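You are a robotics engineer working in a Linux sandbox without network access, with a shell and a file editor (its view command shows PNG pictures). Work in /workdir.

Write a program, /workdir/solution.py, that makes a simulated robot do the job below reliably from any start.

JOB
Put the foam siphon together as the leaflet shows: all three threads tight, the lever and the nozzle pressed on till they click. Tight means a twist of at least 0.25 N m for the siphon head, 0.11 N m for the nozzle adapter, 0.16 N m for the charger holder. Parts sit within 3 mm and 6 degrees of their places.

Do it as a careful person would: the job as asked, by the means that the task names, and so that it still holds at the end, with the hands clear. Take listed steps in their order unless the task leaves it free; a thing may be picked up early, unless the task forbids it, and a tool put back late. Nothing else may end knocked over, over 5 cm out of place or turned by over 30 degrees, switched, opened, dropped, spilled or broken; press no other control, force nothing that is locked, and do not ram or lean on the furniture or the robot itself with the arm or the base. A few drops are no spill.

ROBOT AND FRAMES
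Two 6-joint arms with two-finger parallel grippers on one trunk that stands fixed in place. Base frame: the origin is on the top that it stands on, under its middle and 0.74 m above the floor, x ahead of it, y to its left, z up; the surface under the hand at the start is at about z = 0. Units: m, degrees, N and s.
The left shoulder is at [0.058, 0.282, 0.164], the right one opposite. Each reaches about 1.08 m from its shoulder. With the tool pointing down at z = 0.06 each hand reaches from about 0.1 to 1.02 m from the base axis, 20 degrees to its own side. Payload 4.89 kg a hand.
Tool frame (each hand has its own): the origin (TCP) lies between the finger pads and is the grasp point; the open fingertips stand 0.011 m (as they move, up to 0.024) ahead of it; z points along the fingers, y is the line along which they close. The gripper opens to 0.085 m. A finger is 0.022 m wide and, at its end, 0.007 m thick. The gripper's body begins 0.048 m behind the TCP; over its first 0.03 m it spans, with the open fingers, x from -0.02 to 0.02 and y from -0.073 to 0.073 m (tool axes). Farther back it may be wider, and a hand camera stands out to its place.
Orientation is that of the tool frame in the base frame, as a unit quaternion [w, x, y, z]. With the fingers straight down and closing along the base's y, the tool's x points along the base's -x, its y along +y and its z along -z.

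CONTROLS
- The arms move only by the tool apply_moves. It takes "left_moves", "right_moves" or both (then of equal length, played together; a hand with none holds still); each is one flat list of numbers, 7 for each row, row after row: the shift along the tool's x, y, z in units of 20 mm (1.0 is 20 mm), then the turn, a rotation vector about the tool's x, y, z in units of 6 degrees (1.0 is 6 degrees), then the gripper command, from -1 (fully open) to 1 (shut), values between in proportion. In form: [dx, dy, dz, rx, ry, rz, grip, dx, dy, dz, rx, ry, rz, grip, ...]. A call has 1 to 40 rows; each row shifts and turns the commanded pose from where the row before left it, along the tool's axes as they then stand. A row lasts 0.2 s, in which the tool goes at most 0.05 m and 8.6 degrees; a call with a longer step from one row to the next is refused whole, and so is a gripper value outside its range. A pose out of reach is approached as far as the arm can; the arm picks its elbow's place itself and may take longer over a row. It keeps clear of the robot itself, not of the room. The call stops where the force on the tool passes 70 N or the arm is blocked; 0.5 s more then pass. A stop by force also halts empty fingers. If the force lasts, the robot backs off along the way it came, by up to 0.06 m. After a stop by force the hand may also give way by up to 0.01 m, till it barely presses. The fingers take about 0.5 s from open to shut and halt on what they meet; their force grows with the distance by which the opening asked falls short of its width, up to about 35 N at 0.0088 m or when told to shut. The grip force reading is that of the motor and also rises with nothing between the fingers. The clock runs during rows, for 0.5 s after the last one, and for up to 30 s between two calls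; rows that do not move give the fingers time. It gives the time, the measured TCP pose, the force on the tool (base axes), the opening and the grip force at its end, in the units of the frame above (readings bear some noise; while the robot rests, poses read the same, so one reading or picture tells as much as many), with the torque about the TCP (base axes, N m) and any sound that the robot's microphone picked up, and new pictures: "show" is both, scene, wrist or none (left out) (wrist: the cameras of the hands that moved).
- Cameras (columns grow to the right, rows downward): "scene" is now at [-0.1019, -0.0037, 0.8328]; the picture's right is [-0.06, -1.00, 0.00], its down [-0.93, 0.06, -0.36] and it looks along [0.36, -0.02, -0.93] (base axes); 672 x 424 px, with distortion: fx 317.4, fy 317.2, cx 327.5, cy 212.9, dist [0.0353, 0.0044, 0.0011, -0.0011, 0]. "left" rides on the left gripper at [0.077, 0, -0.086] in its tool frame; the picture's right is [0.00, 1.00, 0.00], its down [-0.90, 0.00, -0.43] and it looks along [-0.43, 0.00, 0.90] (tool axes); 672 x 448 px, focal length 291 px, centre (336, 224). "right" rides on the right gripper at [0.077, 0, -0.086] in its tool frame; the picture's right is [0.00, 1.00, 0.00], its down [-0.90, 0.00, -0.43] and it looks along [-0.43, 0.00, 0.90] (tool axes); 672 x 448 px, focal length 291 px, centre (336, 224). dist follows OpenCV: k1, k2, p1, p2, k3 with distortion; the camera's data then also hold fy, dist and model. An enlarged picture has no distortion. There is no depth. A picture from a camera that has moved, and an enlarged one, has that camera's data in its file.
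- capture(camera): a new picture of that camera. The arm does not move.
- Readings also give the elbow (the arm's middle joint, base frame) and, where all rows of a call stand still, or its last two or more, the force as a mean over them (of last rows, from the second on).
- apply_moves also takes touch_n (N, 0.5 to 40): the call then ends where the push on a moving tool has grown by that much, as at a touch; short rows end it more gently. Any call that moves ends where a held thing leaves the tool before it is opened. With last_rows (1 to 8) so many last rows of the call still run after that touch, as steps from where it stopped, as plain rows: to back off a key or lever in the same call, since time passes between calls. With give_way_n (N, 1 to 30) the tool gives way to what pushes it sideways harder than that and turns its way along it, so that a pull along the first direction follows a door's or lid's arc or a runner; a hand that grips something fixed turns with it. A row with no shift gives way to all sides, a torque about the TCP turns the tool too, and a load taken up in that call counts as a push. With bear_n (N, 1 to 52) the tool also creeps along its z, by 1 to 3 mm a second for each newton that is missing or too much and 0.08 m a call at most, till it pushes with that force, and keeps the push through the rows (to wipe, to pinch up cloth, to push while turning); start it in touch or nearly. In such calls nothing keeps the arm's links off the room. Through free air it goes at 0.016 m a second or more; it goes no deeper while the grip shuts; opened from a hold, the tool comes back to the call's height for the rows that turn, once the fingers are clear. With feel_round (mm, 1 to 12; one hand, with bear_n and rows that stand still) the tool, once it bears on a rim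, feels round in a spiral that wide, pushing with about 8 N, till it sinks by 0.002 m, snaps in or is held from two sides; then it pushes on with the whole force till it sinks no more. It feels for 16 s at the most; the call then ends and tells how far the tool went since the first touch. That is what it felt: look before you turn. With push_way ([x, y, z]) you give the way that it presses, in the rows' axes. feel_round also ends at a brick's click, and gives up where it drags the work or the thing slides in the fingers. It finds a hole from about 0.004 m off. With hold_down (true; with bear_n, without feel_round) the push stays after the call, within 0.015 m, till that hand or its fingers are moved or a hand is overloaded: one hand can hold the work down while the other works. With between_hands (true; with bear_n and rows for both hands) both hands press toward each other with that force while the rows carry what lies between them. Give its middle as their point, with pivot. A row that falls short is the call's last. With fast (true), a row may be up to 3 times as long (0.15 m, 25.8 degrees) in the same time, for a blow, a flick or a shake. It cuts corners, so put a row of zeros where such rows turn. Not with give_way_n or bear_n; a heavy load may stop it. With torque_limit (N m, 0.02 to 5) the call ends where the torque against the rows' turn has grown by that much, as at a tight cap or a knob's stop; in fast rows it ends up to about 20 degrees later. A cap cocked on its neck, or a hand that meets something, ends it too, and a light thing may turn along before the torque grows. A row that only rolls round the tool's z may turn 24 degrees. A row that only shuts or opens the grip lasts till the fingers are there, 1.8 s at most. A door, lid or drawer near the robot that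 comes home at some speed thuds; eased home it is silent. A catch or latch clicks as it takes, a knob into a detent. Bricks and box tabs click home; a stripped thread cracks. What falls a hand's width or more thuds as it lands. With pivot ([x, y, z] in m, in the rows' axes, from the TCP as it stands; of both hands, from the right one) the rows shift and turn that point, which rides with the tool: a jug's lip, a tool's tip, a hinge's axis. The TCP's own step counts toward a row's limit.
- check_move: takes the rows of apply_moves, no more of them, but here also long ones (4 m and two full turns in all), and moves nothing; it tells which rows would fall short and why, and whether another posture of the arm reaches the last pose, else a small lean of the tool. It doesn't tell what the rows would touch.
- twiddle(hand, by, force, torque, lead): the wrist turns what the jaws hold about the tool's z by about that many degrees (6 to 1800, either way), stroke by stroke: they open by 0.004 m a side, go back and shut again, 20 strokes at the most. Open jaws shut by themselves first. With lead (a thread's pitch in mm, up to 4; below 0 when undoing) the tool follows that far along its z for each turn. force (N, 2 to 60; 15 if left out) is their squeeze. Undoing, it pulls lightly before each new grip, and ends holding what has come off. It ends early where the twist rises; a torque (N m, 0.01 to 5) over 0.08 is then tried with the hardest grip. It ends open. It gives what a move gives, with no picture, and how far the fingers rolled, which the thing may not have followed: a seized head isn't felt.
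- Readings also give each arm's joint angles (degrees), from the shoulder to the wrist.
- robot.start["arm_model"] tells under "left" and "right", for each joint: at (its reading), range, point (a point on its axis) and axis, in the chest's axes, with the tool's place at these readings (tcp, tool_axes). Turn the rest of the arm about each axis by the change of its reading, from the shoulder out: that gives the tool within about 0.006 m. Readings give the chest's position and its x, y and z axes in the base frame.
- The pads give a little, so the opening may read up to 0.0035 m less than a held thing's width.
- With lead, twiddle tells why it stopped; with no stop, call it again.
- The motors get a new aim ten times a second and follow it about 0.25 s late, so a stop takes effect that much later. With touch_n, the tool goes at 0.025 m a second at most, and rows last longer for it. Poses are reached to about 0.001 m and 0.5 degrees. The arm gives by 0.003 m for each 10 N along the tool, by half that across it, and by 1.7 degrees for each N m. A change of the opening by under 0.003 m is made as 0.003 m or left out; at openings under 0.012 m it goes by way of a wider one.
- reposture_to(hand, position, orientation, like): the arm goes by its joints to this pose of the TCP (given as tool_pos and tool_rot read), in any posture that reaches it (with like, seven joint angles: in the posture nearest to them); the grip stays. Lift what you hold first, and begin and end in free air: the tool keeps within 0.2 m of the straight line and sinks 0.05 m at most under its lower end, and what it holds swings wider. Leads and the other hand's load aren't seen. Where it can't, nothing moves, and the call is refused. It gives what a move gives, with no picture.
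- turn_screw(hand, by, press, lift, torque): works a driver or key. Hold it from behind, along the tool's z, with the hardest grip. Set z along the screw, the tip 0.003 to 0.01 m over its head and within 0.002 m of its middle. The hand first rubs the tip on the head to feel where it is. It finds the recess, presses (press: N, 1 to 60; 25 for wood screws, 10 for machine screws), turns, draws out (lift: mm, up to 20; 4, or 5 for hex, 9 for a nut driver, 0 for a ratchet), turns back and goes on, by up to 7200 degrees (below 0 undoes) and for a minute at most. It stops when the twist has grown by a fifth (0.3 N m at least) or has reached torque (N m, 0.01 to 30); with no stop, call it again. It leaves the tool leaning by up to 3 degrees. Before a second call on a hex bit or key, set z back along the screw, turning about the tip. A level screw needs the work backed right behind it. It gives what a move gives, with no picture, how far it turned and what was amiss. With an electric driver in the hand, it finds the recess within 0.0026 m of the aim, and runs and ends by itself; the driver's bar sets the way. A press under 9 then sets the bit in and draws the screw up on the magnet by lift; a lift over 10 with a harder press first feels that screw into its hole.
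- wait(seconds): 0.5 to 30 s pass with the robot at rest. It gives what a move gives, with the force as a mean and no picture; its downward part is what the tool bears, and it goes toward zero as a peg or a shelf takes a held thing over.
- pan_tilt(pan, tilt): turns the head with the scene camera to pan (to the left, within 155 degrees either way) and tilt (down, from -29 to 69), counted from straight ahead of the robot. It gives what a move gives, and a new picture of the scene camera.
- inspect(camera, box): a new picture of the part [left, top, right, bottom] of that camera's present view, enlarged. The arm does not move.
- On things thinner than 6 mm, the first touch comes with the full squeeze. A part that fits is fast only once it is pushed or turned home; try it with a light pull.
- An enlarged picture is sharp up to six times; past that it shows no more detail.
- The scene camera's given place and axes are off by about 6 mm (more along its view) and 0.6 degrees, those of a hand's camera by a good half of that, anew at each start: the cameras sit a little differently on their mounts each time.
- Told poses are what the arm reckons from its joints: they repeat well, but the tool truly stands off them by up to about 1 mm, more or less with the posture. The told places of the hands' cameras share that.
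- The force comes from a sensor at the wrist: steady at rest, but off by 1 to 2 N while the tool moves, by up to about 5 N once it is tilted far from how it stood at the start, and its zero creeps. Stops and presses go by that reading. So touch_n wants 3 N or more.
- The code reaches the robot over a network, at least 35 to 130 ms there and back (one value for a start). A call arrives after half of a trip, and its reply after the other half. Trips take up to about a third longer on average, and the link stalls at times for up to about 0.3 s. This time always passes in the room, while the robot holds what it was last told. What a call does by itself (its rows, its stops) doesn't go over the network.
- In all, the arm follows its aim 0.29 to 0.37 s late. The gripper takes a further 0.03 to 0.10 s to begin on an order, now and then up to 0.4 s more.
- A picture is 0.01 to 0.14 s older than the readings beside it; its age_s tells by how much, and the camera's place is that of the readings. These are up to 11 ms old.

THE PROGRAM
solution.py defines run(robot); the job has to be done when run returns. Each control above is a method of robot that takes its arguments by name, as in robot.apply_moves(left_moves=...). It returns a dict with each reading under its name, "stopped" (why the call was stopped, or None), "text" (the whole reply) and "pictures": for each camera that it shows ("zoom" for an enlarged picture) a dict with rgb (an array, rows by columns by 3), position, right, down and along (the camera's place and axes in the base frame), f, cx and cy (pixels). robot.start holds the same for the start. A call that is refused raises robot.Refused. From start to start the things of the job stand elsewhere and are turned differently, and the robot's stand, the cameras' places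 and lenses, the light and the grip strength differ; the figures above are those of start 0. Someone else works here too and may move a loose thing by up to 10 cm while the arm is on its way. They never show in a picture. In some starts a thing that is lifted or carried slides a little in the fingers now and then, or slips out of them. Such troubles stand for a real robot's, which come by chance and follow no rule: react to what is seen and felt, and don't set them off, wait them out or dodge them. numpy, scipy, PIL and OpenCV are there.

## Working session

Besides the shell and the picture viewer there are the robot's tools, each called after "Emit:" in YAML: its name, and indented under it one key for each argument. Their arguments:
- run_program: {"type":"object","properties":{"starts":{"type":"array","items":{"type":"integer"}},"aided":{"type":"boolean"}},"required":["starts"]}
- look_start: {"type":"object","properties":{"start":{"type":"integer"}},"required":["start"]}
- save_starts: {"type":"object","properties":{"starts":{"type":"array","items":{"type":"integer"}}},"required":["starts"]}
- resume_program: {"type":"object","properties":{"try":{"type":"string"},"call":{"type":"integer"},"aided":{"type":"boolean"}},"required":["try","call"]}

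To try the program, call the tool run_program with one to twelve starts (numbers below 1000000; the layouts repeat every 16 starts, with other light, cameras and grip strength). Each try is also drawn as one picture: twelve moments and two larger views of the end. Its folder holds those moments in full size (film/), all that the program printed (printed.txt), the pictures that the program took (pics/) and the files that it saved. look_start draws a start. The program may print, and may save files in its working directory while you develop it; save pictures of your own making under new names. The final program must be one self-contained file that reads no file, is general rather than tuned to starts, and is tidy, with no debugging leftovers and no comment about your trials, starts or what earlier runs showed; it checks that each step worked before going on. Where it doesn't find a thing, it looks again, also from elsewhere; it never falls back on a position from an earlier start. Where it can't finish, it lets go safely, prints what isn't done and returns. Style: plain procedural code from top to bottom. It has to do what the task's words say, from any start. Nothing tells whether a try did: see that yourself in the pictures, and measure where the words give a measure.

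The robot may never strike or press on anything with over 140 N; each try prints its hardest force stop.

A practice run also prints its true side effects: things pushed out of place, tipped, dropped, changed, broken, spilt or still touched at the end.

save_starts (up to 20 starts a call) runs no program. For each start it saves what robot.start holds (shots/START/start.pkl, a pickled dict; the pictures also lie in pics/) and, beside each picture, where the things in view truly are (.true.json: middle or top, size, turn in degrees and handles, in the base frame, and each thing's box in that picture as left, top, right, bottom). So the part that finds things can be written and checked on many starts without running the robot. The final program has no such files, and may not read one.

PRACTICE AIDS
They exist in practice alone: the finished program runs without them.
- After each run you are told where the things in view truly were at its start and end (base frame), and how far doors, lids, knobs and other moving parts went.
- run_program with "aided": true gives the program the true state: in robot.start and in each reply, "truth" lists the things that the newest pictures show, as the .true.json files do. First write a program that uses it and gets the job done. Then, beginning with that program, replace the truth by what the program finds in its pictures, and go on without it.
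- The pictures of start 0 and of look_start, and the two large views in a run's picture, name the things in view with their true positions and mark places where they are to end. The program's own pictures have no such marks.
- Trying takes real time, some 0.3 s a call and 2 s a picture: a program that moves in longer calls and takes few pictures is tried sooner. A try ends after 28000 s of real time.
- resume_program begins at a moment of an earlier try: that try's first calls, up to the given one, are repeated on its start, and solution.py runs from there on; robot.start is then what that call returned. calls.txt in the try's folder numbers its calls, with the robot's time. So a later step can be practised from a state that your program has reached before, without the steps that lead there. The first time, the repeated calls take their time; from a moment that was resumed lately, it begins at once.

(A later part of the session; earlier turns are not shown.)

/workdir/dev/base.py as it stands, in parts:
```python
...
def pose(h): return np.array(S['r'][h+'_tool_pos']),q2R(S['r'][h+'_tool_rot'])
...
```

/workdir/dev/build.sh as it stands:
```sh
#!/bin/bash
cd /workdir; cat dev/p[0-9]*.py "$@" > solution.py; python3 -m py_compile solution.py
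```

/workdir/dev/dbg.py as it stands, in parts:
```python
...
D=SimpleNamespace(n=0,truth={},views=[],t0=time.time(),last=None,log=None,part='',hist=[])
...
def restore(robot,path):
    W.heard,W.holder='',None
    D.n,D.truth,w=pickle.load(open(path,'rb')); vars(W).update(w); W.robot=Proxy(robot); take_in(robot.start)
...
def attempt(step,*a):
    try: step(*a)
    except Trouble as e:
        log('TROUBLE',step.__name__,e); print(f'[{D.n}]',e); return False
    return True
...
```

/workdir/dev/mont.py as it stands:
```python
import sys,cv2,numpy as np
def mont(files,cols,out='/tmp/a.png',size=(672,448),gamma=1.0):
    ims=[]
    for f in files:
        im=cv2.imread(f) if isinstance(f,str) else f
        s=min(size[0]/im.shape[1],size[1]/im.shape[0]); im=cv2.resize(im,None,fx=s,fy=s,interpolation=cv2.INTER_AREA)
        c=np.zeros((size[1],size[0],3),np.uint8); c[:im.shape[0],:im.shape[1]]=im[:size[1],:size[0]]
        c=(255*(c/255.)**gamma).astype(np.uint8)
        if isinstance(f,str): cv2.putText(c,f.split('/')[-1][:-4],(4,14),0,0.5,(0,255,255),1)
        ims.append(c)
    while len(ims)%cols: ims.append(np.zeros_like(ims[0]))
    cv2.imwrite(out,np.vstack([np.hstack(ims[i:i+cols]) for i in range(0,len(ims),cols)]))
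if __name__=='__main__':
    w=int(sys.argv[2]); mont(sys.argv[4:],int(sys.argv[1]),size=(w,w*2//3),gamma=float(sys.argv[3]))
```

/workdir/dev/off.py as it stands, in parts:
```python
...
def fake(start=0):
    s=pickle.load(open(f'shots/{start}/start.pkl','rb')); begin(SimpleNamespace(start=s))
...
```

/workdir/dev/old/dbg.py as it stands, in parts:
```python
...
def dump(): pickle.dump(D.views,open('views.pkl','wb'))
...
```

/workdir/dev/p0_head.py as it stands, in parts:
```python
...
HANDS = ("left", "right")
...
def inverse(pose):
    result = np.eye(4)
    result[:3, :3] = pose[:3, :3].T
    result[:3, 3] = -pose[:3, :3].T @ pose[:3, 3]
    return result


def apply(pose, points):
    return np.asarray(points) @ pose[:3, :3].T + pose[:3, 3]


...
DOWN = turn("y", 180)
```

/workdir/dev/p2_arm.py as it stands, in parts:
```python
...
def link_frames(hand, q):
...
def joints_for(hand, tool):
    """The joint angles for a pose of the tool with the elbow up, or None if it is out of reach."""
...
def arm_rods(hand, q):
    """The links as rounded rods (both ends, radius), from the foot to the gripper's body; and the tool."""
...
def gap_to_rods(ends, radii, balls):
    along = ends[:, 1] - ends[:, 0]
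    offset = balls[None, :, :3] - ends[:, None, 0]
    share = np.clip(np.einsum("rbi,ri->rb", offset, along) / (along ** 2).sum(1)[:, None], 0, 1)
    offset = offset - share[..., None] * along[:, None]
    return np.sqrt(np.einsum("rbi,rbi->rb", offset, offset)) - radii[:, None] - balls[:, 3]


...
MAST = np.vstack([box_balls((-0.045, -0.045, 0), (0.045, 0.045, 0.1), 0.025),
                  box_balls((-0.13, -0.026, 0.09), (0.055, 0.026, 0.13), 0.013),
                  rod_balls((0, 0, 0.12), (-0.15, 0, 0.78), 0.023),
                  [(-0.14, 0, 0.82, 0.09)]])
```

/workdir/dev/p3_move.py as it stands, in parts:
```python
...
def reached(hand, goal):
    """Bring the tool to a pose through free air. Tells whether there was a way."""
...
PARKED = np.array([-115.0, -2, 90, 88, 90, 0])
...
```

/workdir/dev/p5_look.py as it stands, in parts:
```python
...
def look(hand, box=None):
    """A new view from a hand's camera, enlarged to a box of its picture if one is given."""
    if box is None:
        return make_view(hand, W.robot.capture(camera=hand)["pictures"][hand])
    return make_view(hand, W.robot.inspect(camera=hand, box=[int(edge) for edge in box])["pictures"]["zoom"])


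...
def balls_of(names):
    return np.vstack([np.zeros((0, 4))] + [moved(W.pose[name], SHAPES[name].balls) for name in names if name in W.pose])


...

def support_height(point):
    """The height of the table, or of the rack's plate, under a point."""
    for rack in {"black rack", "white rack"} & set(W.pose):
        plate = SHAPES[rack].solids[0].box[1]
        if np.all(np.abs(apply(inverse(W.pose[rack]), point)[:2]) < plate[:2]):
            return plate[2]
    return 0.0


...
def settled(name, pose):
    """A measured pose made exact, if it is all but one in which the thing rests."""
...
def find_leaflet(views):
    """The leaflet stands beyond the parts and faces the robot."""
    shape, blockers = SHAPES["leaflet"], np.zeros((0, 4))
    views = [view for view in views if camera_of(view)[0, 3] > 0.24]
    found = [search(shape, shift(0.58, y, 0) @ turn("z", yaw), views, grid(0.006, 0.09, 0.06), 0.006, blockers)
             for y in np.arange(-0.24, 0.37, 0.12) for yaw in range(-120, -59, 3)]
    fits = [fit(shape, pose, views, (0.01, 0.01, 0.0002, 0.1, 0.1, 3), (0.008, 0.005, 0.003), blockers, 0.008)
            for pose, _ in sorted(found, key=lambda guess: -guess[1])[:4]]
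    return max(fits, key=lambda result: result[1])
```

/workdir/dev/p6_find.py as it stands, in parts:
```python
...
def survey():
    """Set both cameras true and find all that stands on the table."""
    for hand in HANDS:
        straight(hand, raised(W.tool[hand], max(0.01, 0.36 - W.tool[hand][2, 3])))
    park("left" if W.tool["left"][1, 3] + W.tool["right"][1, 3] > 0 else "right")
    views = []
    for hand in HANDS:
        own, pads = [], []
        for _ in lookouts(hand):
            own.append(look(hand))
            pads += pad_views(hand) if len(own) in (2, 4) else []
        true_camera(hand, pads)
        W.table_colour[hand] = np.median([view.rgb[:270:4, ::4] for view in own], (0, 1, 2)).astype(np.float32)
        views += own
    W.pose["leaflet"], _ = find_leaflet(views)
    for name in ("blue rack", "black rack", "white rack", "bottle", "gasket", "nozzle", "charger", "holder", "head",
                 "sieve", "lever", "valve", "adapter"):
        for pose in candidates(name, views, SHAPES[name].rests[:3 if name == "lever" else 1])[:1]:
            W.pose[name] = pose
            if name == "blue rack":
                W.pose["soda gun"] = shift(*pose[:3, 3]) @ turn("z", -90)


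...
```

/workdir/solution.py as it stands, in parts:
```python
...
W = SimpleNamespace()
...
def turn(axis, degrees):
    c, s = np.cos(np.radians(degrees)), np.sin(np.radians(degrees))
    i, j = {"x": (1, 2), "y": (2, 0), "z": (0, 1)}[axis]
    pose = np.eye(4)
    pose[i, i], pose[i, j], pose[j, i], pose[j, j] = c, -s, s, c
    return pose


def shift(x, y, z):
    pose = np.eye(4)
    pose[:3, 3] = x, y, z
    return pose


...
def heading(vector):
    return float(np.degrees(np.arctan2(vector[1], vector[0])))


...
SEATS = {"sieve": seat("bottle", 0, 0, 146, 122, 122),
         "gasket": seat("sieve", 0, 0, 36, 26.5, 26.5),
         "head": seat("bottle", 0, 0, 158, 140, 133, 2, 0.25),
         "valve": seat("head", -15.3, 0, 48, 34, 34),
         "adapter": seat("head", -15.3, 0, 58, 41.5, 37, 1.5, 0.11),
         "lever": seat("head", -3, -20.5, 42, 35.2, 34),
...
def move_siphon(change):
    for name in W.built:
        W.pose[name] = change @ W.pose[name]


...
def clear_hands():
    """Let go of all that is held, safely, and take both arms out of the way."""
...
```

```bash
cd /workdir; cat dev/p8_build.py
```

```text
# ---------------------------------------------------------------- building

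def seat(base, x, y, mouth, rest, home, pitch=0.0, torque=0.0):
    """Where a part goes on its base (mm): its foot passes the mouth, comes to rest, and is screwed or pressed home."""
    return SimpleNamespace(base=base, axis=shift(x / 1000, y / 1000, 0), mouth=mouth / 1000, rest=rest / 1000,
                           home=home / 1000, pitch=pitch / 1000, torque=torque)


SEATS = {"sieve": seat("bottle", 0, 0, 146, 122, 122),
         "gasket": seat("sieve", 0, 0, 36, 26.5, 26.5),
         "head": seat("bottle", 0, 0, 158, 140, 133, 2, 0.25),
         "valve": seat("head", -15.3, 0, 48, 34, 34),
         "adapter": seat("head", -15.3, 0, 58, 41.5, 37, 1.5, 0.11),
         "lever": seat("head", -3, -20.5, 42, 35.2, 34),
         "charger": seat("head", 15, 0, 56, 34, 34),
         "holder": seat("head", 15, 0, 100, 52, 46, 1.5, 0.16),
         "nozzle": seat("adapter", 0, 0, 36, 28, 26)}
STROKE_ROOM = 0.007


def on_axis(name, height, spin=0):
    """The pose of a part at some height on the axis of its seat."""
    place = SEATS[name]
    return W.pose[place.base] @ place.axis @ shift(0, 0, height) @ turn("z", spin)


def height_of(name):
    return (inverse(on_axis(name, 0)) @ W.pose[name])[2, 3]


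def move_siphon(change):
    for name in W.built:
        W.pose[name] = change @ W.pose[name]


def siphon_top():
    balls = balls_of(W.built)
    return balls[balls[:, 2] > 0.135]


def siphon_seen(view, spins=(0, 6, -6), leave_out=()):
    """Measure where the siphon stands and how its head is turned. Tells whether it is there."""
    top = on_axis("sieve", 0) @ turn("z", heading(W.pose["head"][:3, 0]) if "head" in W.built else 0)
    siphon = joined({name: inverse(top) @ W.pose[name] for name in W.built if name not in leave_out})
    blockers = balls_of(set(W.pose) - set(W.built) | set(leave_out))
    guess, _ = max((search(siphon, top @ turn("z", spin), [view], grid(0.001, 0.008, 0.008), 0.001, blockers)
                    for spin in (spins if "head" in W.built else [0])), key=lambda result: result[1])
    pose, agreement = fit(siphon, guess, [view], (0.003, 0.003, 0.00002, 0.01, 0.01, 3 if "head" in W.built else 0.01), FINE, blockers)
    note("siphon", round(agreement, 2), mm(inverse(top) @ pose)[[0, 1, 5]], views=[view])  #D
    if agreement > 0.33:
        move_siphon(pose @ inverse(top))
    return agreement > 0.33


def find_siphon():
    for hand, pose in hunt("bottle"):
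        if pose[2, 2] > 0.95:
            move_siphon(shift(*(pose[:2, 3] - W.pose["bottle"][:2, 3]), 0))
            view_from(hand, siphon_top(), 0.18, (0, 15))
            if siphon_seen(zoom(hand, siphon_top(), 0.012), range(0, 360, 6)):
                return
    raise Trouble("the bottle is nowhere to be seen standing")


def ways_to_hold(hand):
    """Poses in which a hand can hold the bottle from the side with its camera underneath, the roomiest first."""
    balls = obstacles(hand, (), PARKED)
    poses = [shift(*W.pose["bottle"][:2, 3], height) @ turn("z", yaw) @ turn("y", -tilt) @ DOWN @ shift(0, 0, -0.01)
             for tilt, height in ((72, 0.08), (62, 0.06), (70, 0.095)) for yaw in range(0, 360, 10)]
    gaps = [min(room(hand, pose @ way, FULL_OPENING, balls) for way in (np.eye(4), BACK)) for pose in poses]
    return [poses[i] for i in np.argsort(gaps)[::-1] if gaps[i] > 0.005]


def straight_grasp(name):
    return grasps(PINCHES[name][0], 0)[0]


def free_stroke(hand, name, balls):
    """The first and last spin of the longest clockwise stroke that has room, up to half a turn."""
    opening, grasp, best, run = PINCHES[name][0].width + STROKE_ROOM, straight_grasp(name), [0], []
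    for spin in range(360, -361, -10):
        q = joints_for(hand, on_axis(name, SEATS[name].home, spin) @ grasp)
        if q is None or abs(q[5]) > 160 or clearance(hand, q, opening, balls) < 0.001:
            run = []
        else:
            run = (run + [spin])[-19:]
        best = run if len(run) > len(best) else best
    return best[0], best[-1]


def hover_height(name):
    """A height on its axis at which a part passes over all of the siphon."""
    over = balls_of(W.built)[:, 2].max() + 0.03 - on_axis(name, 0)[2, 3]
    return max(SEATS[name].mouth + 0.05, over)


def work_plans(hand, name, grasp, holding):
    """The ways to work on a part's seat with one hand while the other may hold the bottle, the best first."""
    other, place, plans = OTHER[hand], SEATS[name], []
    opening = PINCHES[name][0].width + STROKE_ROOM
    for hold in ways_to_hold(other)[:30] if holding else [None]:
        balls = obstacles(hand, W.built, PARKED if hold is None else joints_for(other, hold))
        balls = np.vstack([balls, balls_of(set(W.built) - {name}) - (0, 0, 0, 0.002)])
        stroke = free_stroke(hand, name, balls) if place.torque else (180, 0)
        for spin in [0] if name == "lever" else range(0, 360, 10 if name == "nozzle" else 20):
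            down = on_axis(name, place.home + 0.012 * (name == "gasket"), spin) @ grasp
            hover = on_axis(name, hover_height(name), spin) @ grasp @ shift(-0.04, 0, 0)
            q, q_hover = joints_for(hand, down), joints_for(hand, hover)
            if q is not None and q_hover is not None and np.abs(q - q_hover).max() < 40 and stroke[0] - stroke[1] > 25:
                gaps = clearance(hand, q, opening, balls), clearance(hand, q_hover, opening, balls, load_of(hand))
                if gaps[0] > 0.001 and gaps[1] > 0.005:
                    merit = stroke[0] - stroke[1] + 20000 * min(gaps[0], 0.004) + 2000 * min(gaps[1], 0.02) - 0.2 * abs(q[5])
                    plans.append(SimpleNamespace(merit=merit, hand=hand, spin=spin, hover=hover, hold=hold, stroke=stroke))
    return sorted(plans, key=lambda plan: -plan.merit)


def hold_bottle(hand, pose):
    reach_in(hand, pose, 0.05)
    W.holder = hand
    set_fingers(hand, 0)
    if abs(W.opening[hand] - 0.057) > 0.004:
        raise Trouble(f"the fingers closed to {W.opening[hand]:.3f} m on the bottle")


def release_bottle():
    if W.holder:
        let_go(W.holder, FULL_OPENING)
        W.holder = None


def get_ready(name, holding):
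    """Bring a hand over a part's seat, the one with the part if there is one, and the other to the bottle. Gives the plan."""
    hands = [hand for hand in HANDS if W.held[hand]] or HANDS
    for _ in range(4):
        plans = [plan for hand in hands for plan in
                 work_plans(hand, name, inverse(W.grip[hand]) if W.held[hand] else straight_grasp(name), holding)]
        if not plans:
            break
        plan = plans[int(W.dice.integers(len(plans))) if _ else 0]
        hand, other, stand = plan.hand, OTHER[plan.hand], W.pose["bottle"][:3, 3].copy()
        note("plan", name, len(plans), hand, plan.spin, plan.stroke)  #D
        if not holding or not reached(hand, plan.hover):
            park(other)
        if not reached(hand, plan.hover):
            continue
        if not siphon_seen(zoom(hand, siphon_top(), 0.012)):
            find_siphon()
            continue
        if not holding:
            return plan
        hold = shift(*(W.pose["bottle"][:3, 3] - stand)) @ plan.hold
        set_fingers(other, FULL_OPENING)
        if reached(other, hold @ BACK):
            hold_bottle(other, hold)
            if not siphon_seen(zoom(hand, siphon_top(), 0.012)):
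                raise Trouble("the siphon has moved")
            return plan
    raise Trouble(f"no room to work on the {name}")


def put_in(name, plan):
    """Lower the held part into its seat and let it go."""
    hand, place = plan.hand, SEATS[name]
    check_load(hand)

    def tool_at(height):
        return on_axis(name, height, plan.spin) @ inverse(W.grip[hand])

    lowest = place.rest - 0.003
    if name == "gasket":
        reach = W.opening[hand] / 2
        tips = [(x, y, fingertip(2 * reach)) for x in (-0.008, 0.008) for y in (-reach, reach)]
        lowest = place.rest + 0.001 - min(0, apply(inverse(W.grip[hand]), tips)[:, 2].min())
    straight(hand, tool_at(hover_height(name)))
    straight(hand, tool_at(place.mouth + 0.025))
    straight(hand, tool_at(max(place.mouth + 0.003, lowest)), touch_n=4)
    W.heard = ""
    straight(hand, tool_at(lowest), 0.002, touch_n=4)
    note("in", name, mm(inverse(on_axis(name, 0, plan.spin)) @ W.pose[name]))  #D
    if height_of(name) > max(place.rest, lowest) + 0.003 and W.holder:
        play(hand, [], 4, bear_n=10, feel_round=3, push_way=(W.tool[hand][:3, :3].T @ -UP).tolist())
        note("felt", name, mm(inverse(on_axis(name, 0, plan.spin)) @ W.pose[name]), extra())  #D
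    if height_of(name) > max(place.rest, lowest) + 0.003:
        straight(hand, tool_at(hover_height(name)))
        raise Trouble(f"the {name} caught on a rim")
    let_go(hand, STROKE_ROOM)
    W.built.append(name)
    W.pose[name] = on_axis(name, place.rest, plan.spin)


def check_seat(hand, name, highest):
    """See that a part sits straight in its seat, no higher than this."""
    place, shape = SEATS[name], SHAPES[name]
    view = zoom(hand, siphon_top(), 0.012)
    spins = range(0, 360, 6) if name == "head" else (0, 6, -6)
    if name == "head":
        W.pose[name] = on_axis(name, min(highest, place.rest))
    if not siphon_seen(view, spins, () if name == "head" else [name]):
        raise Trouble("the siphon can't be made out")
    blockers = NOTHING if name == "gasket" else balls_of(set(W.pose) - {name, place.base, "sieve", "gasket", "valve", "charger"} | {"bottle"})
    spin = heading((inverse(on_axis(name, 0)) @ W.pose[name])[:3, 0])
    guess, _ = search(shape, on_axis(name, place.rest, spin), [view], grid(0.0005, 0, 0, 0.012), 0.001, blockers)
    pose, agreement = fit(shape, guess, [view], (0.0004, 0.0004, 0.002, 1, 1, 1), FINE[1:], blockers)
    W.pose[name] = pose
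    height = height_of(name)
    note("seat", name, round(agreement, 2), mm(inverse(on_axis(name, 0, spin)) @ pose), views=[view])  #D
    if agreement < 0.25 or height > place.rest + 0.003:
        W.built.remove(name)
        raise Trouble(f"the {name} doesn't sit in its seat")
    W.pose[name] = on_axis(name, place.rest if highest > place.home else place.home, spin)
    if height > highest + 0.002:
        W.pose[name] = on_axis(name, height, spin)
        raise Trouble(f"the {name} isn't home")


def roll(hand, degrees, rate, drop=0.0, rest=0, **options):
    """Set the fingers as asked and roll the tool, clockwise as seen from above. Gives how far it got."""
    before, count = W.q[hand][5], int(np.ceil(abs(degrees) / rate))
    step = np.array([0, 0, drop, 0, 0, np.radians(degrees)]) / count
    send(hand, [0 * step] * (options.pop("regrip", True)) + [step] * count + [0 * step] * rest, **options)
    return abs(W.q[hand][5] - before)


def screw(name, plan):
    """Screw a part down stroke by stroke, quickly while it runs freely, and tighten it by small steps."""
    hand, place, pinch = plan.hand, SEATS[name], PINCHES[name][0]
    length = plan.stroke[0] - plan.stroke[1]
    left = 360 * (height_of(name) - place.home) / place.pitch
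    start = on_axis(name, height_of(name), plan.stroke[0]) @ straight_grasp(name)
    set_fingers(hand, pinch.width + STROKE_ROOM)
    travel(hand, start @ BACK)
    reach_in(hand, start)
    q_start, jams, strongest = W.q[hand][5], 0, 0.0

    def go_back():
        W.asked[hand] = pinch.width + STROKE_ROOM
        if abs(W.q[hand][5] - q_start) > 2:
            roll(hand, -abs(W.q[hand][5] - q_start), 24, rest=1)
        W.asked[hand] = 0

    while True:
        go_back()
        degrees, rate = (min(length, left - 60), 24) if left > 90 else (length, 8)
        left -= roll(hand, degrees, rate, place.pitch * degrees / 360 * (left > -100), torque_limit=0.1 + 0.06 * (rate > 8))
        note("stroke", round(left), W.reply[hand + "_moment"], W.reply[hand + "_contact_force"], W.opening[hand], extra()[:60], quiet=not W.reply["stopped"])  #D
        if abs(W.opening[hand] - pinch.width) > 0.004 or left < -720:
            let_go(hand, STROKE_ROOM)
            raise Trouble(f"the {name} doesn't take the thread")
        jams += bool(W.reply["stopped"])
        if W.reply["stopped"] and (left < 200 or jams > 4):
            break
    curve = []  #D
    for _ in range(1 + 100 // length + 1):
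        go_back()
        idle = W.reply[hand + "_moment"][2]
        set_fingers(hand, 0)
        while strongest < 2.2 * place.torque and abs(W.q[hand][5] - q_start) < min(length - 4, 70):
            roll(hand, 4, 4, rest=2, regrip=False)
            strongest = max(strongest, W.reply[hand + "_moment"][2] - idle)
            curve.append(round(W.reply[hand + "_moment"][2] - idle, 2))  #D
        if strongest > 1.6 * place.torque:
            break
    note("tight", name, round(left), curve)  #D
    let_go(hand, STROKE_ROOM)
    if strongest < 1.25 * place.torque:
        raise Trouble(f"the {name} isn't tight")


def press(name, plan):
    """Press a part home with the shut fingers, as hard as it takes to click."""
    hand, grasp = plan.hand, straight_grasp(name)
    top = SHAPES[name].solids[0].box[1, 2]
    above = on_axis(name, height_of(name) + top + 0.004, plan.spin) @ shift(0, grasp[1, 3] * 0.6, 0) @ shift(*-grasp[:3, 3]) @ grasp
    above = above @ shift(0, 0, -fingertip(0))
    set_fingers(hand, 0)
    travel(hand, above @ shift(0, 0, -0.04))
    reach_in(hand, above, 0.02)
    for force, step in ((18, 0.001), (30, 0.001), (40, 0.001), (40, 0.0025)):
        straight(hand, above @ shift(0, 0, 0.024), step, touch_n=force)
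        note("press", force, mm(inverse(above) @ W.tool[hand])[2], W.heard)  #D
        if "snap" in W.heard:
            break
    straight(hand, above @ shift(0, 0, -0.04))
    if "snap" not in W.heard:
        raise Trouble(f"the {name} didn't click")


def add_part(name, steady):
    """Do one step of the leaflet, or what is left of it. The other hand steadies the bottle if asked to."""
    place = SEATS[name]
    if name not in W.built:
        fetch(name)
    plan = get_ready(name, steady or place.rest > place.home)
    if name not in W.built:
        put_in(name, plan)
    check_seat(plan.hand, name, place.rest)
    if place.torque:
        screw(name, plan)
    elif place.rest > place.home and "snap" not in W.heard:
        press(name, plan)
    if place.rest > place.home:
        check_seat(plan.hand, name, place.home)
    release_bottle()


def clear_hands():
    """Let go of all that is held, safely, and take both arms out of the way."""
    release_bottle()
    for hand in HANDS:
        if W.held[hand]:
            attempt(park, OTHER[hand])
            attempt(lay_down, hand)
    for hand in HANDS:
        attempt(park, hand)


def run(robot):
    begin(robot)
    survey()
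    W.built.append("bottle")
    for name in SEATS:
        for tries in range(5):
            note("start", name, tries, save=not tries)  #D
            if attempt(add_part, name, tries > 1):
                break
            clear_hands()
        else:
            print("Not done:", ", ".join(list(SEATS)[list(SEATS).index(name):]))
            return
    clear_hands()
```

```bash
cd /workdir; python3 - <<'E'
import re
p='dev/p6_find.py'; s=open(p).read()
s=s.replace('''    W.pose["leaflet"], _ = find_leaflet(views)
''','''    W.pose["leaflet"] = on_table(find_leaflet(views))
''')
s=s.replace('''            W.pose[name] = pose
            if name == "blue rack":''','''            W.pose[name] = settled(name, pose) if name in SEATS else on_table(pose)
            if name == "blue rack":''')
open(p,'w').write(s)
p='dev/p5_look.py'; s=open(p).read()
s=s.replace('''    return max(fits, key=lambda result: result[1])
''','''    return max(fits, key=lambda result: result[1])[0]
''')
s=s.replace('''def support_height(point):''','''def on_table(pose):
    return shift(*pose[:2, 3], 0) @ turn("z", heading(pose[:3, 0]))


def support_height(point):''')
open(p,'w').write(s)
E
cat > dev/t1.py <<'E'
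def run1(robot):
    restore(robot,'/workdir/runs/035_start0/state_holder.pkl')
    for n in ('nozzle',): W.pose[n]=settled(n,W.pose[n])
    for n in ('black rack','white rack','blue rack'): W.pose[n]=on_table(W.pose[n])
    move_siphon(shift(*W.pose['head'][:3,3])@turn('z',-5)@shift(*-W.pose['head'][:3,3]))
    print(attempt(add_part,'nozzle',False)); clear_hands()
E
dev/build.sh dev/dbg.py dev/t1.py; grep -n "result\[1\])\[0\]" solution.py; ls runs | tail -5
```

```text
948:    return max(fits, key=lambda result: result[1])[0]
031_start0
032_start0
033_start0
034_start0
035_start0
```

Emit:
resume_program:
  try: "035_start0"
  call: 611
  aided: true

```text
start 0: the program ran to its end; ended at 1143 s after 16 calls; force stops 0; side effects: none; picture: runs/036_start0/film.png
truly, at the start (base frame, m): siphon bottle middle [0.295, 0.043, 0.073], turned -170.0 degrees; infusion sieve middle [0.38, 0.203, 0.018], turned -84.0 degrees; head gasket middle [0.24, 0.15, 0.023], turned 90.0 degrees; piston valve middle [0.178, 0.19, 0.012], turned 179.0 degrees; gas charger middle [0.144, -0.162, 0.033], turned 38.0 degrees; siphon head middle [0.087, 0.148, 0.028], turned 38.0 degrees; nozzle adapter middle [0.205, -0.216, 0.011], turned 28.0 degrees; siphon lever middle [0.406, 0.116, 0.008], turned -36.0 degrees; charger holder middle [0.161, 0.053, 0.015], turned -117.0 degrees; foam nozzle middle [0.111, -0.018, 0.008], turned 63.0 degrees; siphon leaflet middle [0.587, 0.032, 0.133], turned -90.0 degrees; gun valve middle [0.347, -0.401, 0.029], turned 90.0 degrees
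truly, at the end (base frame, m): siphon bottle middle [0.295, 0.045, 0.073], turned -175.0 degrees; head gasket middle [0.24, 0.15, 0.022], turned 90.0 degrees; siphon head middle [0.295, 0.045, 0.161], turned -168.0 degrees; nozzle adapter middle [0.31, 0.048, 0.188], turned -28.0 degrees; charger holder middle [0.28, 0.041, 0.209], turned 57.0 degrees; foam nozzle middle [0.111, -0.018, 0.008], turned 63.0 degrees
[625] the left hand met something on its way in
False
calls 627 real 265
```

```bash
cd /workdir; cat runs/036_start0/log.txt; cat runs/036_start0/calls.txt | tail -18 | cut -c1-200; ls runs/036_start0/pics | tail
```

```text
[618 1110s] close nozzle [0.8  0.8  0.8  0.79 0.58 0.57 0.57] [111.4 -18.1   8.5] yaw153 tilt90 T@618[111 -18   8] yaw63 tilt90
[618 1110s] way left -1 21 42
[622 1126s] hover nozzle 0.86 [-0.4 -0.4 -0.  -0.   0.   0.4] [111.4 -18.1   8.5] yaw153 tilt90 T@622[111 -18   8] yaw63 tilt90
[624 1127s] STOP stopped in row 3 (left hand): the arm was blocked (forearm on something outside); the commanded pose is now the measured one
[625 1131s] TROUBLE add_part the left hand met something on its way in
610 1087.9 s apply_moves
611 1089.0 s wait
612 1099.9 s apply_moves
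613 1102.0 s apply_moves
614 1103.5 s apply_moves
615 1106.4 s apply_moves
616 1106.5 s inspect
617 1110.2 s apply_moves
618 1110.3 s inspect
619 1112.9 s apply_moves
620 1121.5 s apply_moves
621 1125.8 s apply_moves
622 1125.9 s inspect
623 1127.4 s apply_moves
624 1129.3 s apply_moves
625 1131.0 s apply_moves
626 1139.6 s apply_moves
627 1142.9 s apply_moves
686_zoom.json
686_zoom.png
688_zoom.json
688_zoom.png
692_zoom.json
692_zoom.png
```

View /workdir/runs/036_start0/film.png

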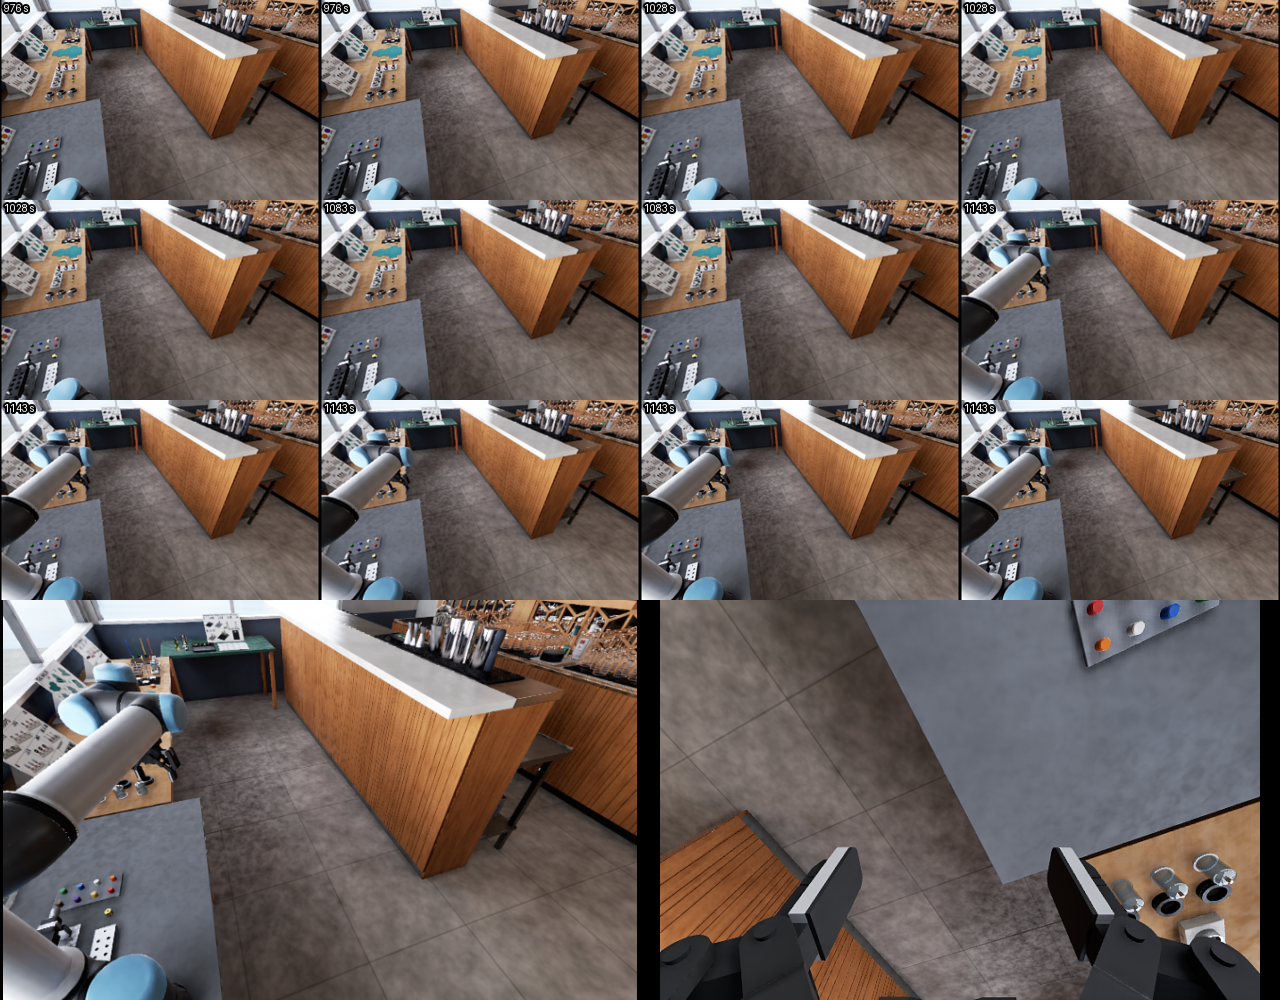

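```bash
cd /workdir; export OMP_NUM_THREADS=1; ls runs/036_start0; cat > /tmp/a.py <<'E'
exec(open('/workdir/dev/off.py').read())
fake(0)
n,truth,w=pickle.load(open('runs/035_start0/state_holder.pkl','rb')); vars(W).update(w)
V=pickle.load(open('runs/036_start0/views.pkl','rb'))
W.pose=V[-1][2]
for h in HANDS: W.q[h]=PARKED.copy(); W.tool[h]=link_frames(h,PARKED)[-1]
W.held=dict.fromkeys(HANDS)
v=V[-1][-1][0]
for back in (0,0.03,0.045,0.06):
    T=v.tool@shift(0,0,back); q=joints_for('left',T); print(back,T[:3,3],q)
    ends,radii,tool=arm_rods('left',q)
    print(gap_to_rods(ends,radii,MAST).min(1), gap_to_rods(ends,radii,balls_of(W.pose)).min(1))
print(ends)
print(T)
E
python3 /tmp/a.py
```

```text
calls.txt
film
film.png
log.txt
pics
printed.txt
solution.py
views.pkl
0 [ 0.1379 -0.0314  0.083 ] [  57.2025   12.4426  115.0774  108.962    79.2808 -151.714 ]
[0.2901 0.3031 0.2272 0.2098 0.1867 0.2546 0.1528 0.1388 0.0863] [0.1227 0.1444 0.1988 0.2553 0.4139 0.0615 0.0601 0.0884 0.0754]
0.03 [ 0.1281 -0.0265  0.0551] [  57.8567   14.2519  118.041   113.8535   79.0732 -151.0824]
[0.2901 0.3031 0.2288 0.2017 0.1783 0.2404 0.1384 0.1247 0.0667] [0.1227 0.1444 0.1991 0.2563 0.4029 0.037  0.0359 0.0761 0.0754]
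0.045 [ 0.1232 -0.0241  0.0411] [  58.1925   15.3069  119.4203  116.3496   78.9672 -150.7579]
[0.2901 0.3031 0.2297 0.197  0.1735 0.229  0.1313 0.1179 0.0586] [0.1227 0.1444 0.1993 0.2568 0.3964 0.0262 0.0252 0.0724 0.0754]
0.06 [ 0.1184 -0.0216  0.0271] [  58.5341   16.4644  120.7287  118.8791   78.8596 -150.4274]
[0.2901 0.3031 0.2305 0.1919 0.1683 0.2179 0.1243 0.1111 0.052 ] [0.1227 0.1444 0.1995 0.2573 0.3892 0.0169 0.0159 0.0704 0.0751]
[[[ 0.06    0.42    0.004 ]
  [ 0.06    0.42    0.064 ]]

 [[ 0.06    0.42    0.064 ]
  [ 0.06    0.42    0.184 ]]

 [[ 0.0259  0.3991  0.164 ]
  [-0.0765  0.3365  0.164 ]]

 [[-0.0577  0.348   0.164 ]
  [ 0.0052  0.2452  0.5716]]

 [[-0.0093  0.2364  0.5716]
  [ 0.1016  0.3042  0.5716]]

 [[ 0.1169  0.3136  0.5716]
  [ 0.256   0.0864  0.284 ]]

 [[ 0.273   0.0968  0.284 ]
  [ 0.1562  0.0253  0.284 ]]

 [[ 0.1402  0.0323  0.2887]
  [ 0.1972 -0.0609  0.2526]]

 [[ 0.2037 -0.0641  0.2712]
  [ 0.1526 -0.0387  0.125 ]]]
[[ 0.8284 -0.4557 -0.3257  0.1184]
 [-0.4259 -0.8901  0.1621 -0.0216]
 [-0.3638  0.0045 -0.9315  0.0271]
 [ 0.      0.      0.      1.    ]]
```

View /workdir/start0/pics/000_scene.png

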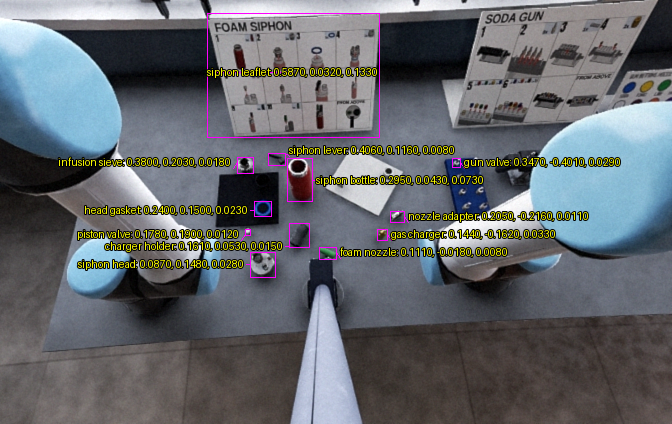

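```bash
cd /workdir; cat > dev/t1.py <<'E'
def run1(robot):
    restore(robot,'/workdir/runs/035_start0/state_holder.pkl')
    print(robot.start['text']); print(W.q['left'],W.tool['left'])
    r=W.robot.pan_tilt(pan=0,tilt=69)
    W.robot.inspect(camera='scene',box=[220,90,420,216])
    W.asked['left']=0.053
    top=balls_of(['holder'])
    for yaw in (-60,):
        pose=shift(0.36,-0.16,0.27)@turn('z',100)@turn('y',-55)@DOWN
        print(reached('right',pose))
        v=look('right'); D.views.append((D.n,('x','y'),dict(W.pose),[],dict(W.mount),[v]))
    pickle.dump(W.q,open('q.pkl','wb'))
E
dev/build.sh dev/dbg.py dev/t1.py
```

```text
(no output)
```

Emit:
resume_program:
  try: "036_start0"
  call: 624
  aided: true

```text
start 0: the program ran to its end; ended at 1140 s after 4 calls; force stops 0; side effects: fs holder is still touched; picture: runs/037_start0/film.png
truly, at the start (base frame, m): siphon bottle middle [0.295, 0.043, 0.073], turned -170.0 degrees; infusion sieve middle [0.38, 0.203, 0.018], turned -84.0 degrees; head gasket middle [0.24, 0.15, 0.023], turned 90.0 degrees; piston valve middle [0.178, 0.19, 0.012], turned 179.0 degrees; gas charger middle [0.144, -0.162, 0.033], turned 38.0 degrees; siphon head middle [0.087, 0.148, 0.028], turned 38.0 degrees; nozzle adapter middle [0.205, -0.216, 0.011], turned 28.0 degrees; siphon lever middle [0.406, 0.116, 0.008], turned -36.0 degrees; charger holder middle [0.161, 0.053, 0.015], turned -117.0 degrees; foam nozzle middle [0.111, -0.018, 0.008], turned 63.0 degrees; siphon leaflet middle [0.587, 0.032, 0.133], turned -90.0 degrees; gun valve middle [0.347, -0.401, 0.029], turned 90.0 degrees
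truly, at the end (base frame, m): siphon bottle middle [0.295, 0.044, 0.073], turned -175.0 degrees; head gasket middle [0.24, 0.15, 0.022], turned 90.0 degrees; siphon head middle [0.294, 0.045, 0.161], turned -168.0 degrees; nozzle adapter middle [0.309, 0.048, 0.188], turned -29.0 degrees; siphon lever middle [0.289, 0.083, 0.168], turned -168.0 degrees; charger holder middle [0.279, 0.041, 0.209], turned 57.0 degrees; foam nozzle middle [0.111, -0.018, 0.008], turned 63.0 degrees; charger rack middle [0.32, -0.138, 0.019], turned -123.0 degrees; sieve rack middle [0.28, 0.195, 0.017], turned -90.0 degrees; gun valve middle [0.347, -0.401, 0.029], turned 90.0 degrees; siphon leaflet middle [0.587, 0.032, 0.133], turned -90.0 degrees; gun valve middle [0.302, -0.401, 0.029], turned 90.0 degrees; gun valve middle [0.257, -0.401, 0.029], turned 90.0 degrees; gun valve middle [0.212, -0.401, 0.029], turned 90.0 degrees; gun valve middle [0.347, -0.449, 0.029], turned 90.0 degrees; valve rack middle [0.28, -0.425, 0.008], turned -90.0 degrees
clock: 1129.3
left_tool_pos: [0.1222, -0.0277, 0.038]
left_tool_rot: [-0.031, 0.958, -0.229, -0.171]
left_contact_force: [1.4, 1.3, 0.8]
left_mean force: [0.85, 0.56, 1.02]
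left_moment: [-0.2, 0.16, 0.08]
left_opening: 0.0528
left_gripper_force: 0.1
left_joint angles: [58.5, 15.3, 0.0, 120.3, 118.9, 78.8, -150.0]
left_elbow: [0.1129, 0.3211, 0.5739]
right_tool_pos: [-0.0202, -0.9091, 0.3606]
right_tool_rot: [0.0, 0.844, 0.536, -0.002]
right_contact_force: [-0.3, -0.3, 0.7]
right_mean force: [-0.3, -0.18, 0.88]
right_moment: [0.0, -0.02, 0.01]
right_opening: 0.0851
right_gripper_force: 0.0
right_joint angles: [-114.9, -2.1, 0.0, 90.1, 88.2, 90.1, 0.2]
right_elbow: [0.0732, -0.4092, 0.589]
left joints allow a turn about the tool's z of: [20.0, -320.0]
the left forearm leant on something, up to 78 N
chest position: [0.0, 0.0001, 0.1641]
chest axes: [[1.0, 0.0, 0.0001], [0.0, 1.0, 0.0], [-0.0001, 0.0, 1.0]]
head pan, tilt: [-110.0, 39.9]
hardest press of base, trunk or arm so far: 76 N
stops so far: 1
stopped in row 3 (left hand): the arm was blocked (forearm on something outside); the commanded pose is now the measured one
[  58.5   15.3  120.3  118.9   78.8 -150. ] [[ 0.8367 -0.4492 -0.3133  0.1222]
 [-0.428  -0.8932  0.1377 -0.0277]
 [-0.3417  0.0189 -0.9396  0.038 ]
 [ 0.      0.      0.      1.    ]]
True
calls 615 real 39
```

```bash
cd /workdir; ls runs/037_start0/pics; python3 dev/mont.py 2 640 0.8 runs/037_start0/pics/*.png
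```

```text
697_scene.json
697_scene.png
698_zoom.json
698_zoom.png
700_right.json
700_right.png
```

View /tmp/a.png

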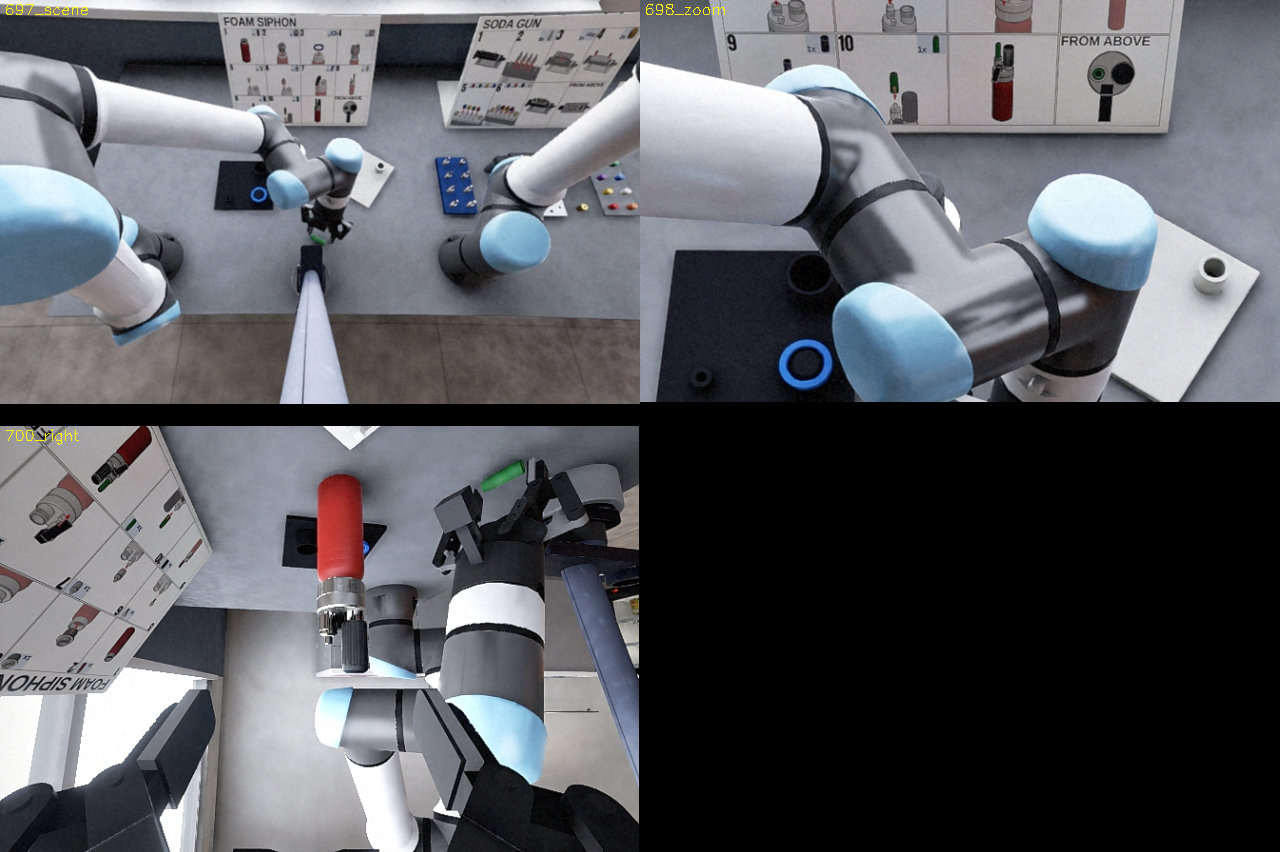

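```bash
cd /workdir; export OMP_NUM_THREADS=1; cat > /tmp/a.py <<'E'
exec(open('/workdir/dev/off.py').read())
fake(0)
q=np.array([58.5,15.3,120.3,118.9,78.8,-150])
base,upper,fore,wrist,tool=link_frames('left',q)
print(tool[:3,3])
P=np.array([(0.279+.0094*np.cos(a),0.041+.0094*np.sin(a),0.239) for a in np.radians(range(0,360,45))]+[(0.279+.015*np.cos(a),0.041+.015*np.sin(a),0.2358) for a in np.radians(range(0,360,45))])
print(apply(inverse(fore),P)*1000)
print(fore)
s=pickle.load(open('shots/0/start.pkl','rb'))
print(s['arm_model']['left'])
print([k for k in s])
E
python3 /tmp/a.py; grep -h "blocked\|leant" runs/*/printed.txt runs/*/log.txt | cut -c1-200 | sort | uniq -c | head -20
```

```text
[ 0.122  -0.0276  0.0377]
[[ -1.6782  -3.2839 470.4323]
 [  3.3988  -2.1585 465.4606]
 [  7.5573  -6.3873 461.3883]
 [  8.3614 -13.4931 460.6008]
 [  5.3401 -19.3136 463.5596]
 [  0.2631 -20.439  468.5313]
 [ -3.8954 -16.2102 472.6036]
 [ -4.6995  -9.1044 473.3911]
 [ -1.5298   1.4908 474.7658]
 [  6.5717   3.2868 466.8323]
 [ 13.2077  -3.4613 460.3338]
 [ 14.4909 -14.8004 459.0773]
 [  9.6696 -24.0884 463.7987]
 [  1.568  -25.8843 471.7323]
 [ -5.0679 -19.1362 478.2307]
 [ -6.3511  -7.7971 479.4872]]
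[[-0.3733  0.8526  0.3656  0.1186]
 [ 0.6092  0.5225 -0.5966  0.3244]
 [-0.6997  0.     -0.7145  0.5739]
 [ 0.      0.      0.      1.    ]]
{'at': [1.01, 9.77, 0.0, 85.82, 95.62, 89.98, 1.02], 'range': [[-170.0, 170.0], [-95.0, 112.0], [0.0, 0.0], [2.0, 164.0], [-66.0, 273.0], [-170.0, 170.0], [-175.0, 175.0]], 'point': [[0.06, 0.42, 0.0], [0.0576, 0.282, 0.0], [0.0576, 0.282, 0.0], [0.132, 0.4117, 0.4189], [0.5221, 0.4049, 0.3807], [0.5198, 0.2779, 0.3807], [0.6199, 0.2761, 0.2807]], 'axis': [[0.0, 0.0, -1.0], [0.0176, 0.9998, 0.0], [0.0, 0.0, 0.0], [0.0176, 0.9998, 0.0], [-0.0176, -0.9998, 0.0], [0.9998, -0.0176, 0.0005], [-0.0005, 0.0003, 1.0]], 'slides': [False, False, False, False, False, False, False], 'tcp': [0.6199, 0.2761, 0.1387], 'tool_axes': [[-1.0, -0.0002, -0.0005], [-0.0002, 1.0, -0.0003], [0.0005, -0.0003, -1.0]]}
['stopped', 'text', 'clock', 'left_tool_pos', 'left_tool_rot', 'left_contact_force', 'left_moment', 'left_opening', 'left_gripper_force', 'left_joint angles', 'left_elbow', 'right_tool_pos', 'right_tool_rot', 'right_contact_force', 'right_moment', 'right_opening', 'right_gripper_force', 'right_joint angles', 'right_elbow', 'chest position', 'chest axes', 'head pan, tilt', 'pictures', 'arm_model']
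      1 [624 1127s] STOP stopped in row 3 (left hand): the arm was blocked (forearm on something outside); the commanded pose is now the measured one
      1 stopped in row 3 (left hand): the arm was blocked (forearm on something outside); the commanded pose is now the measured one
      1 the left forearm leant on something, up to 78 N
```

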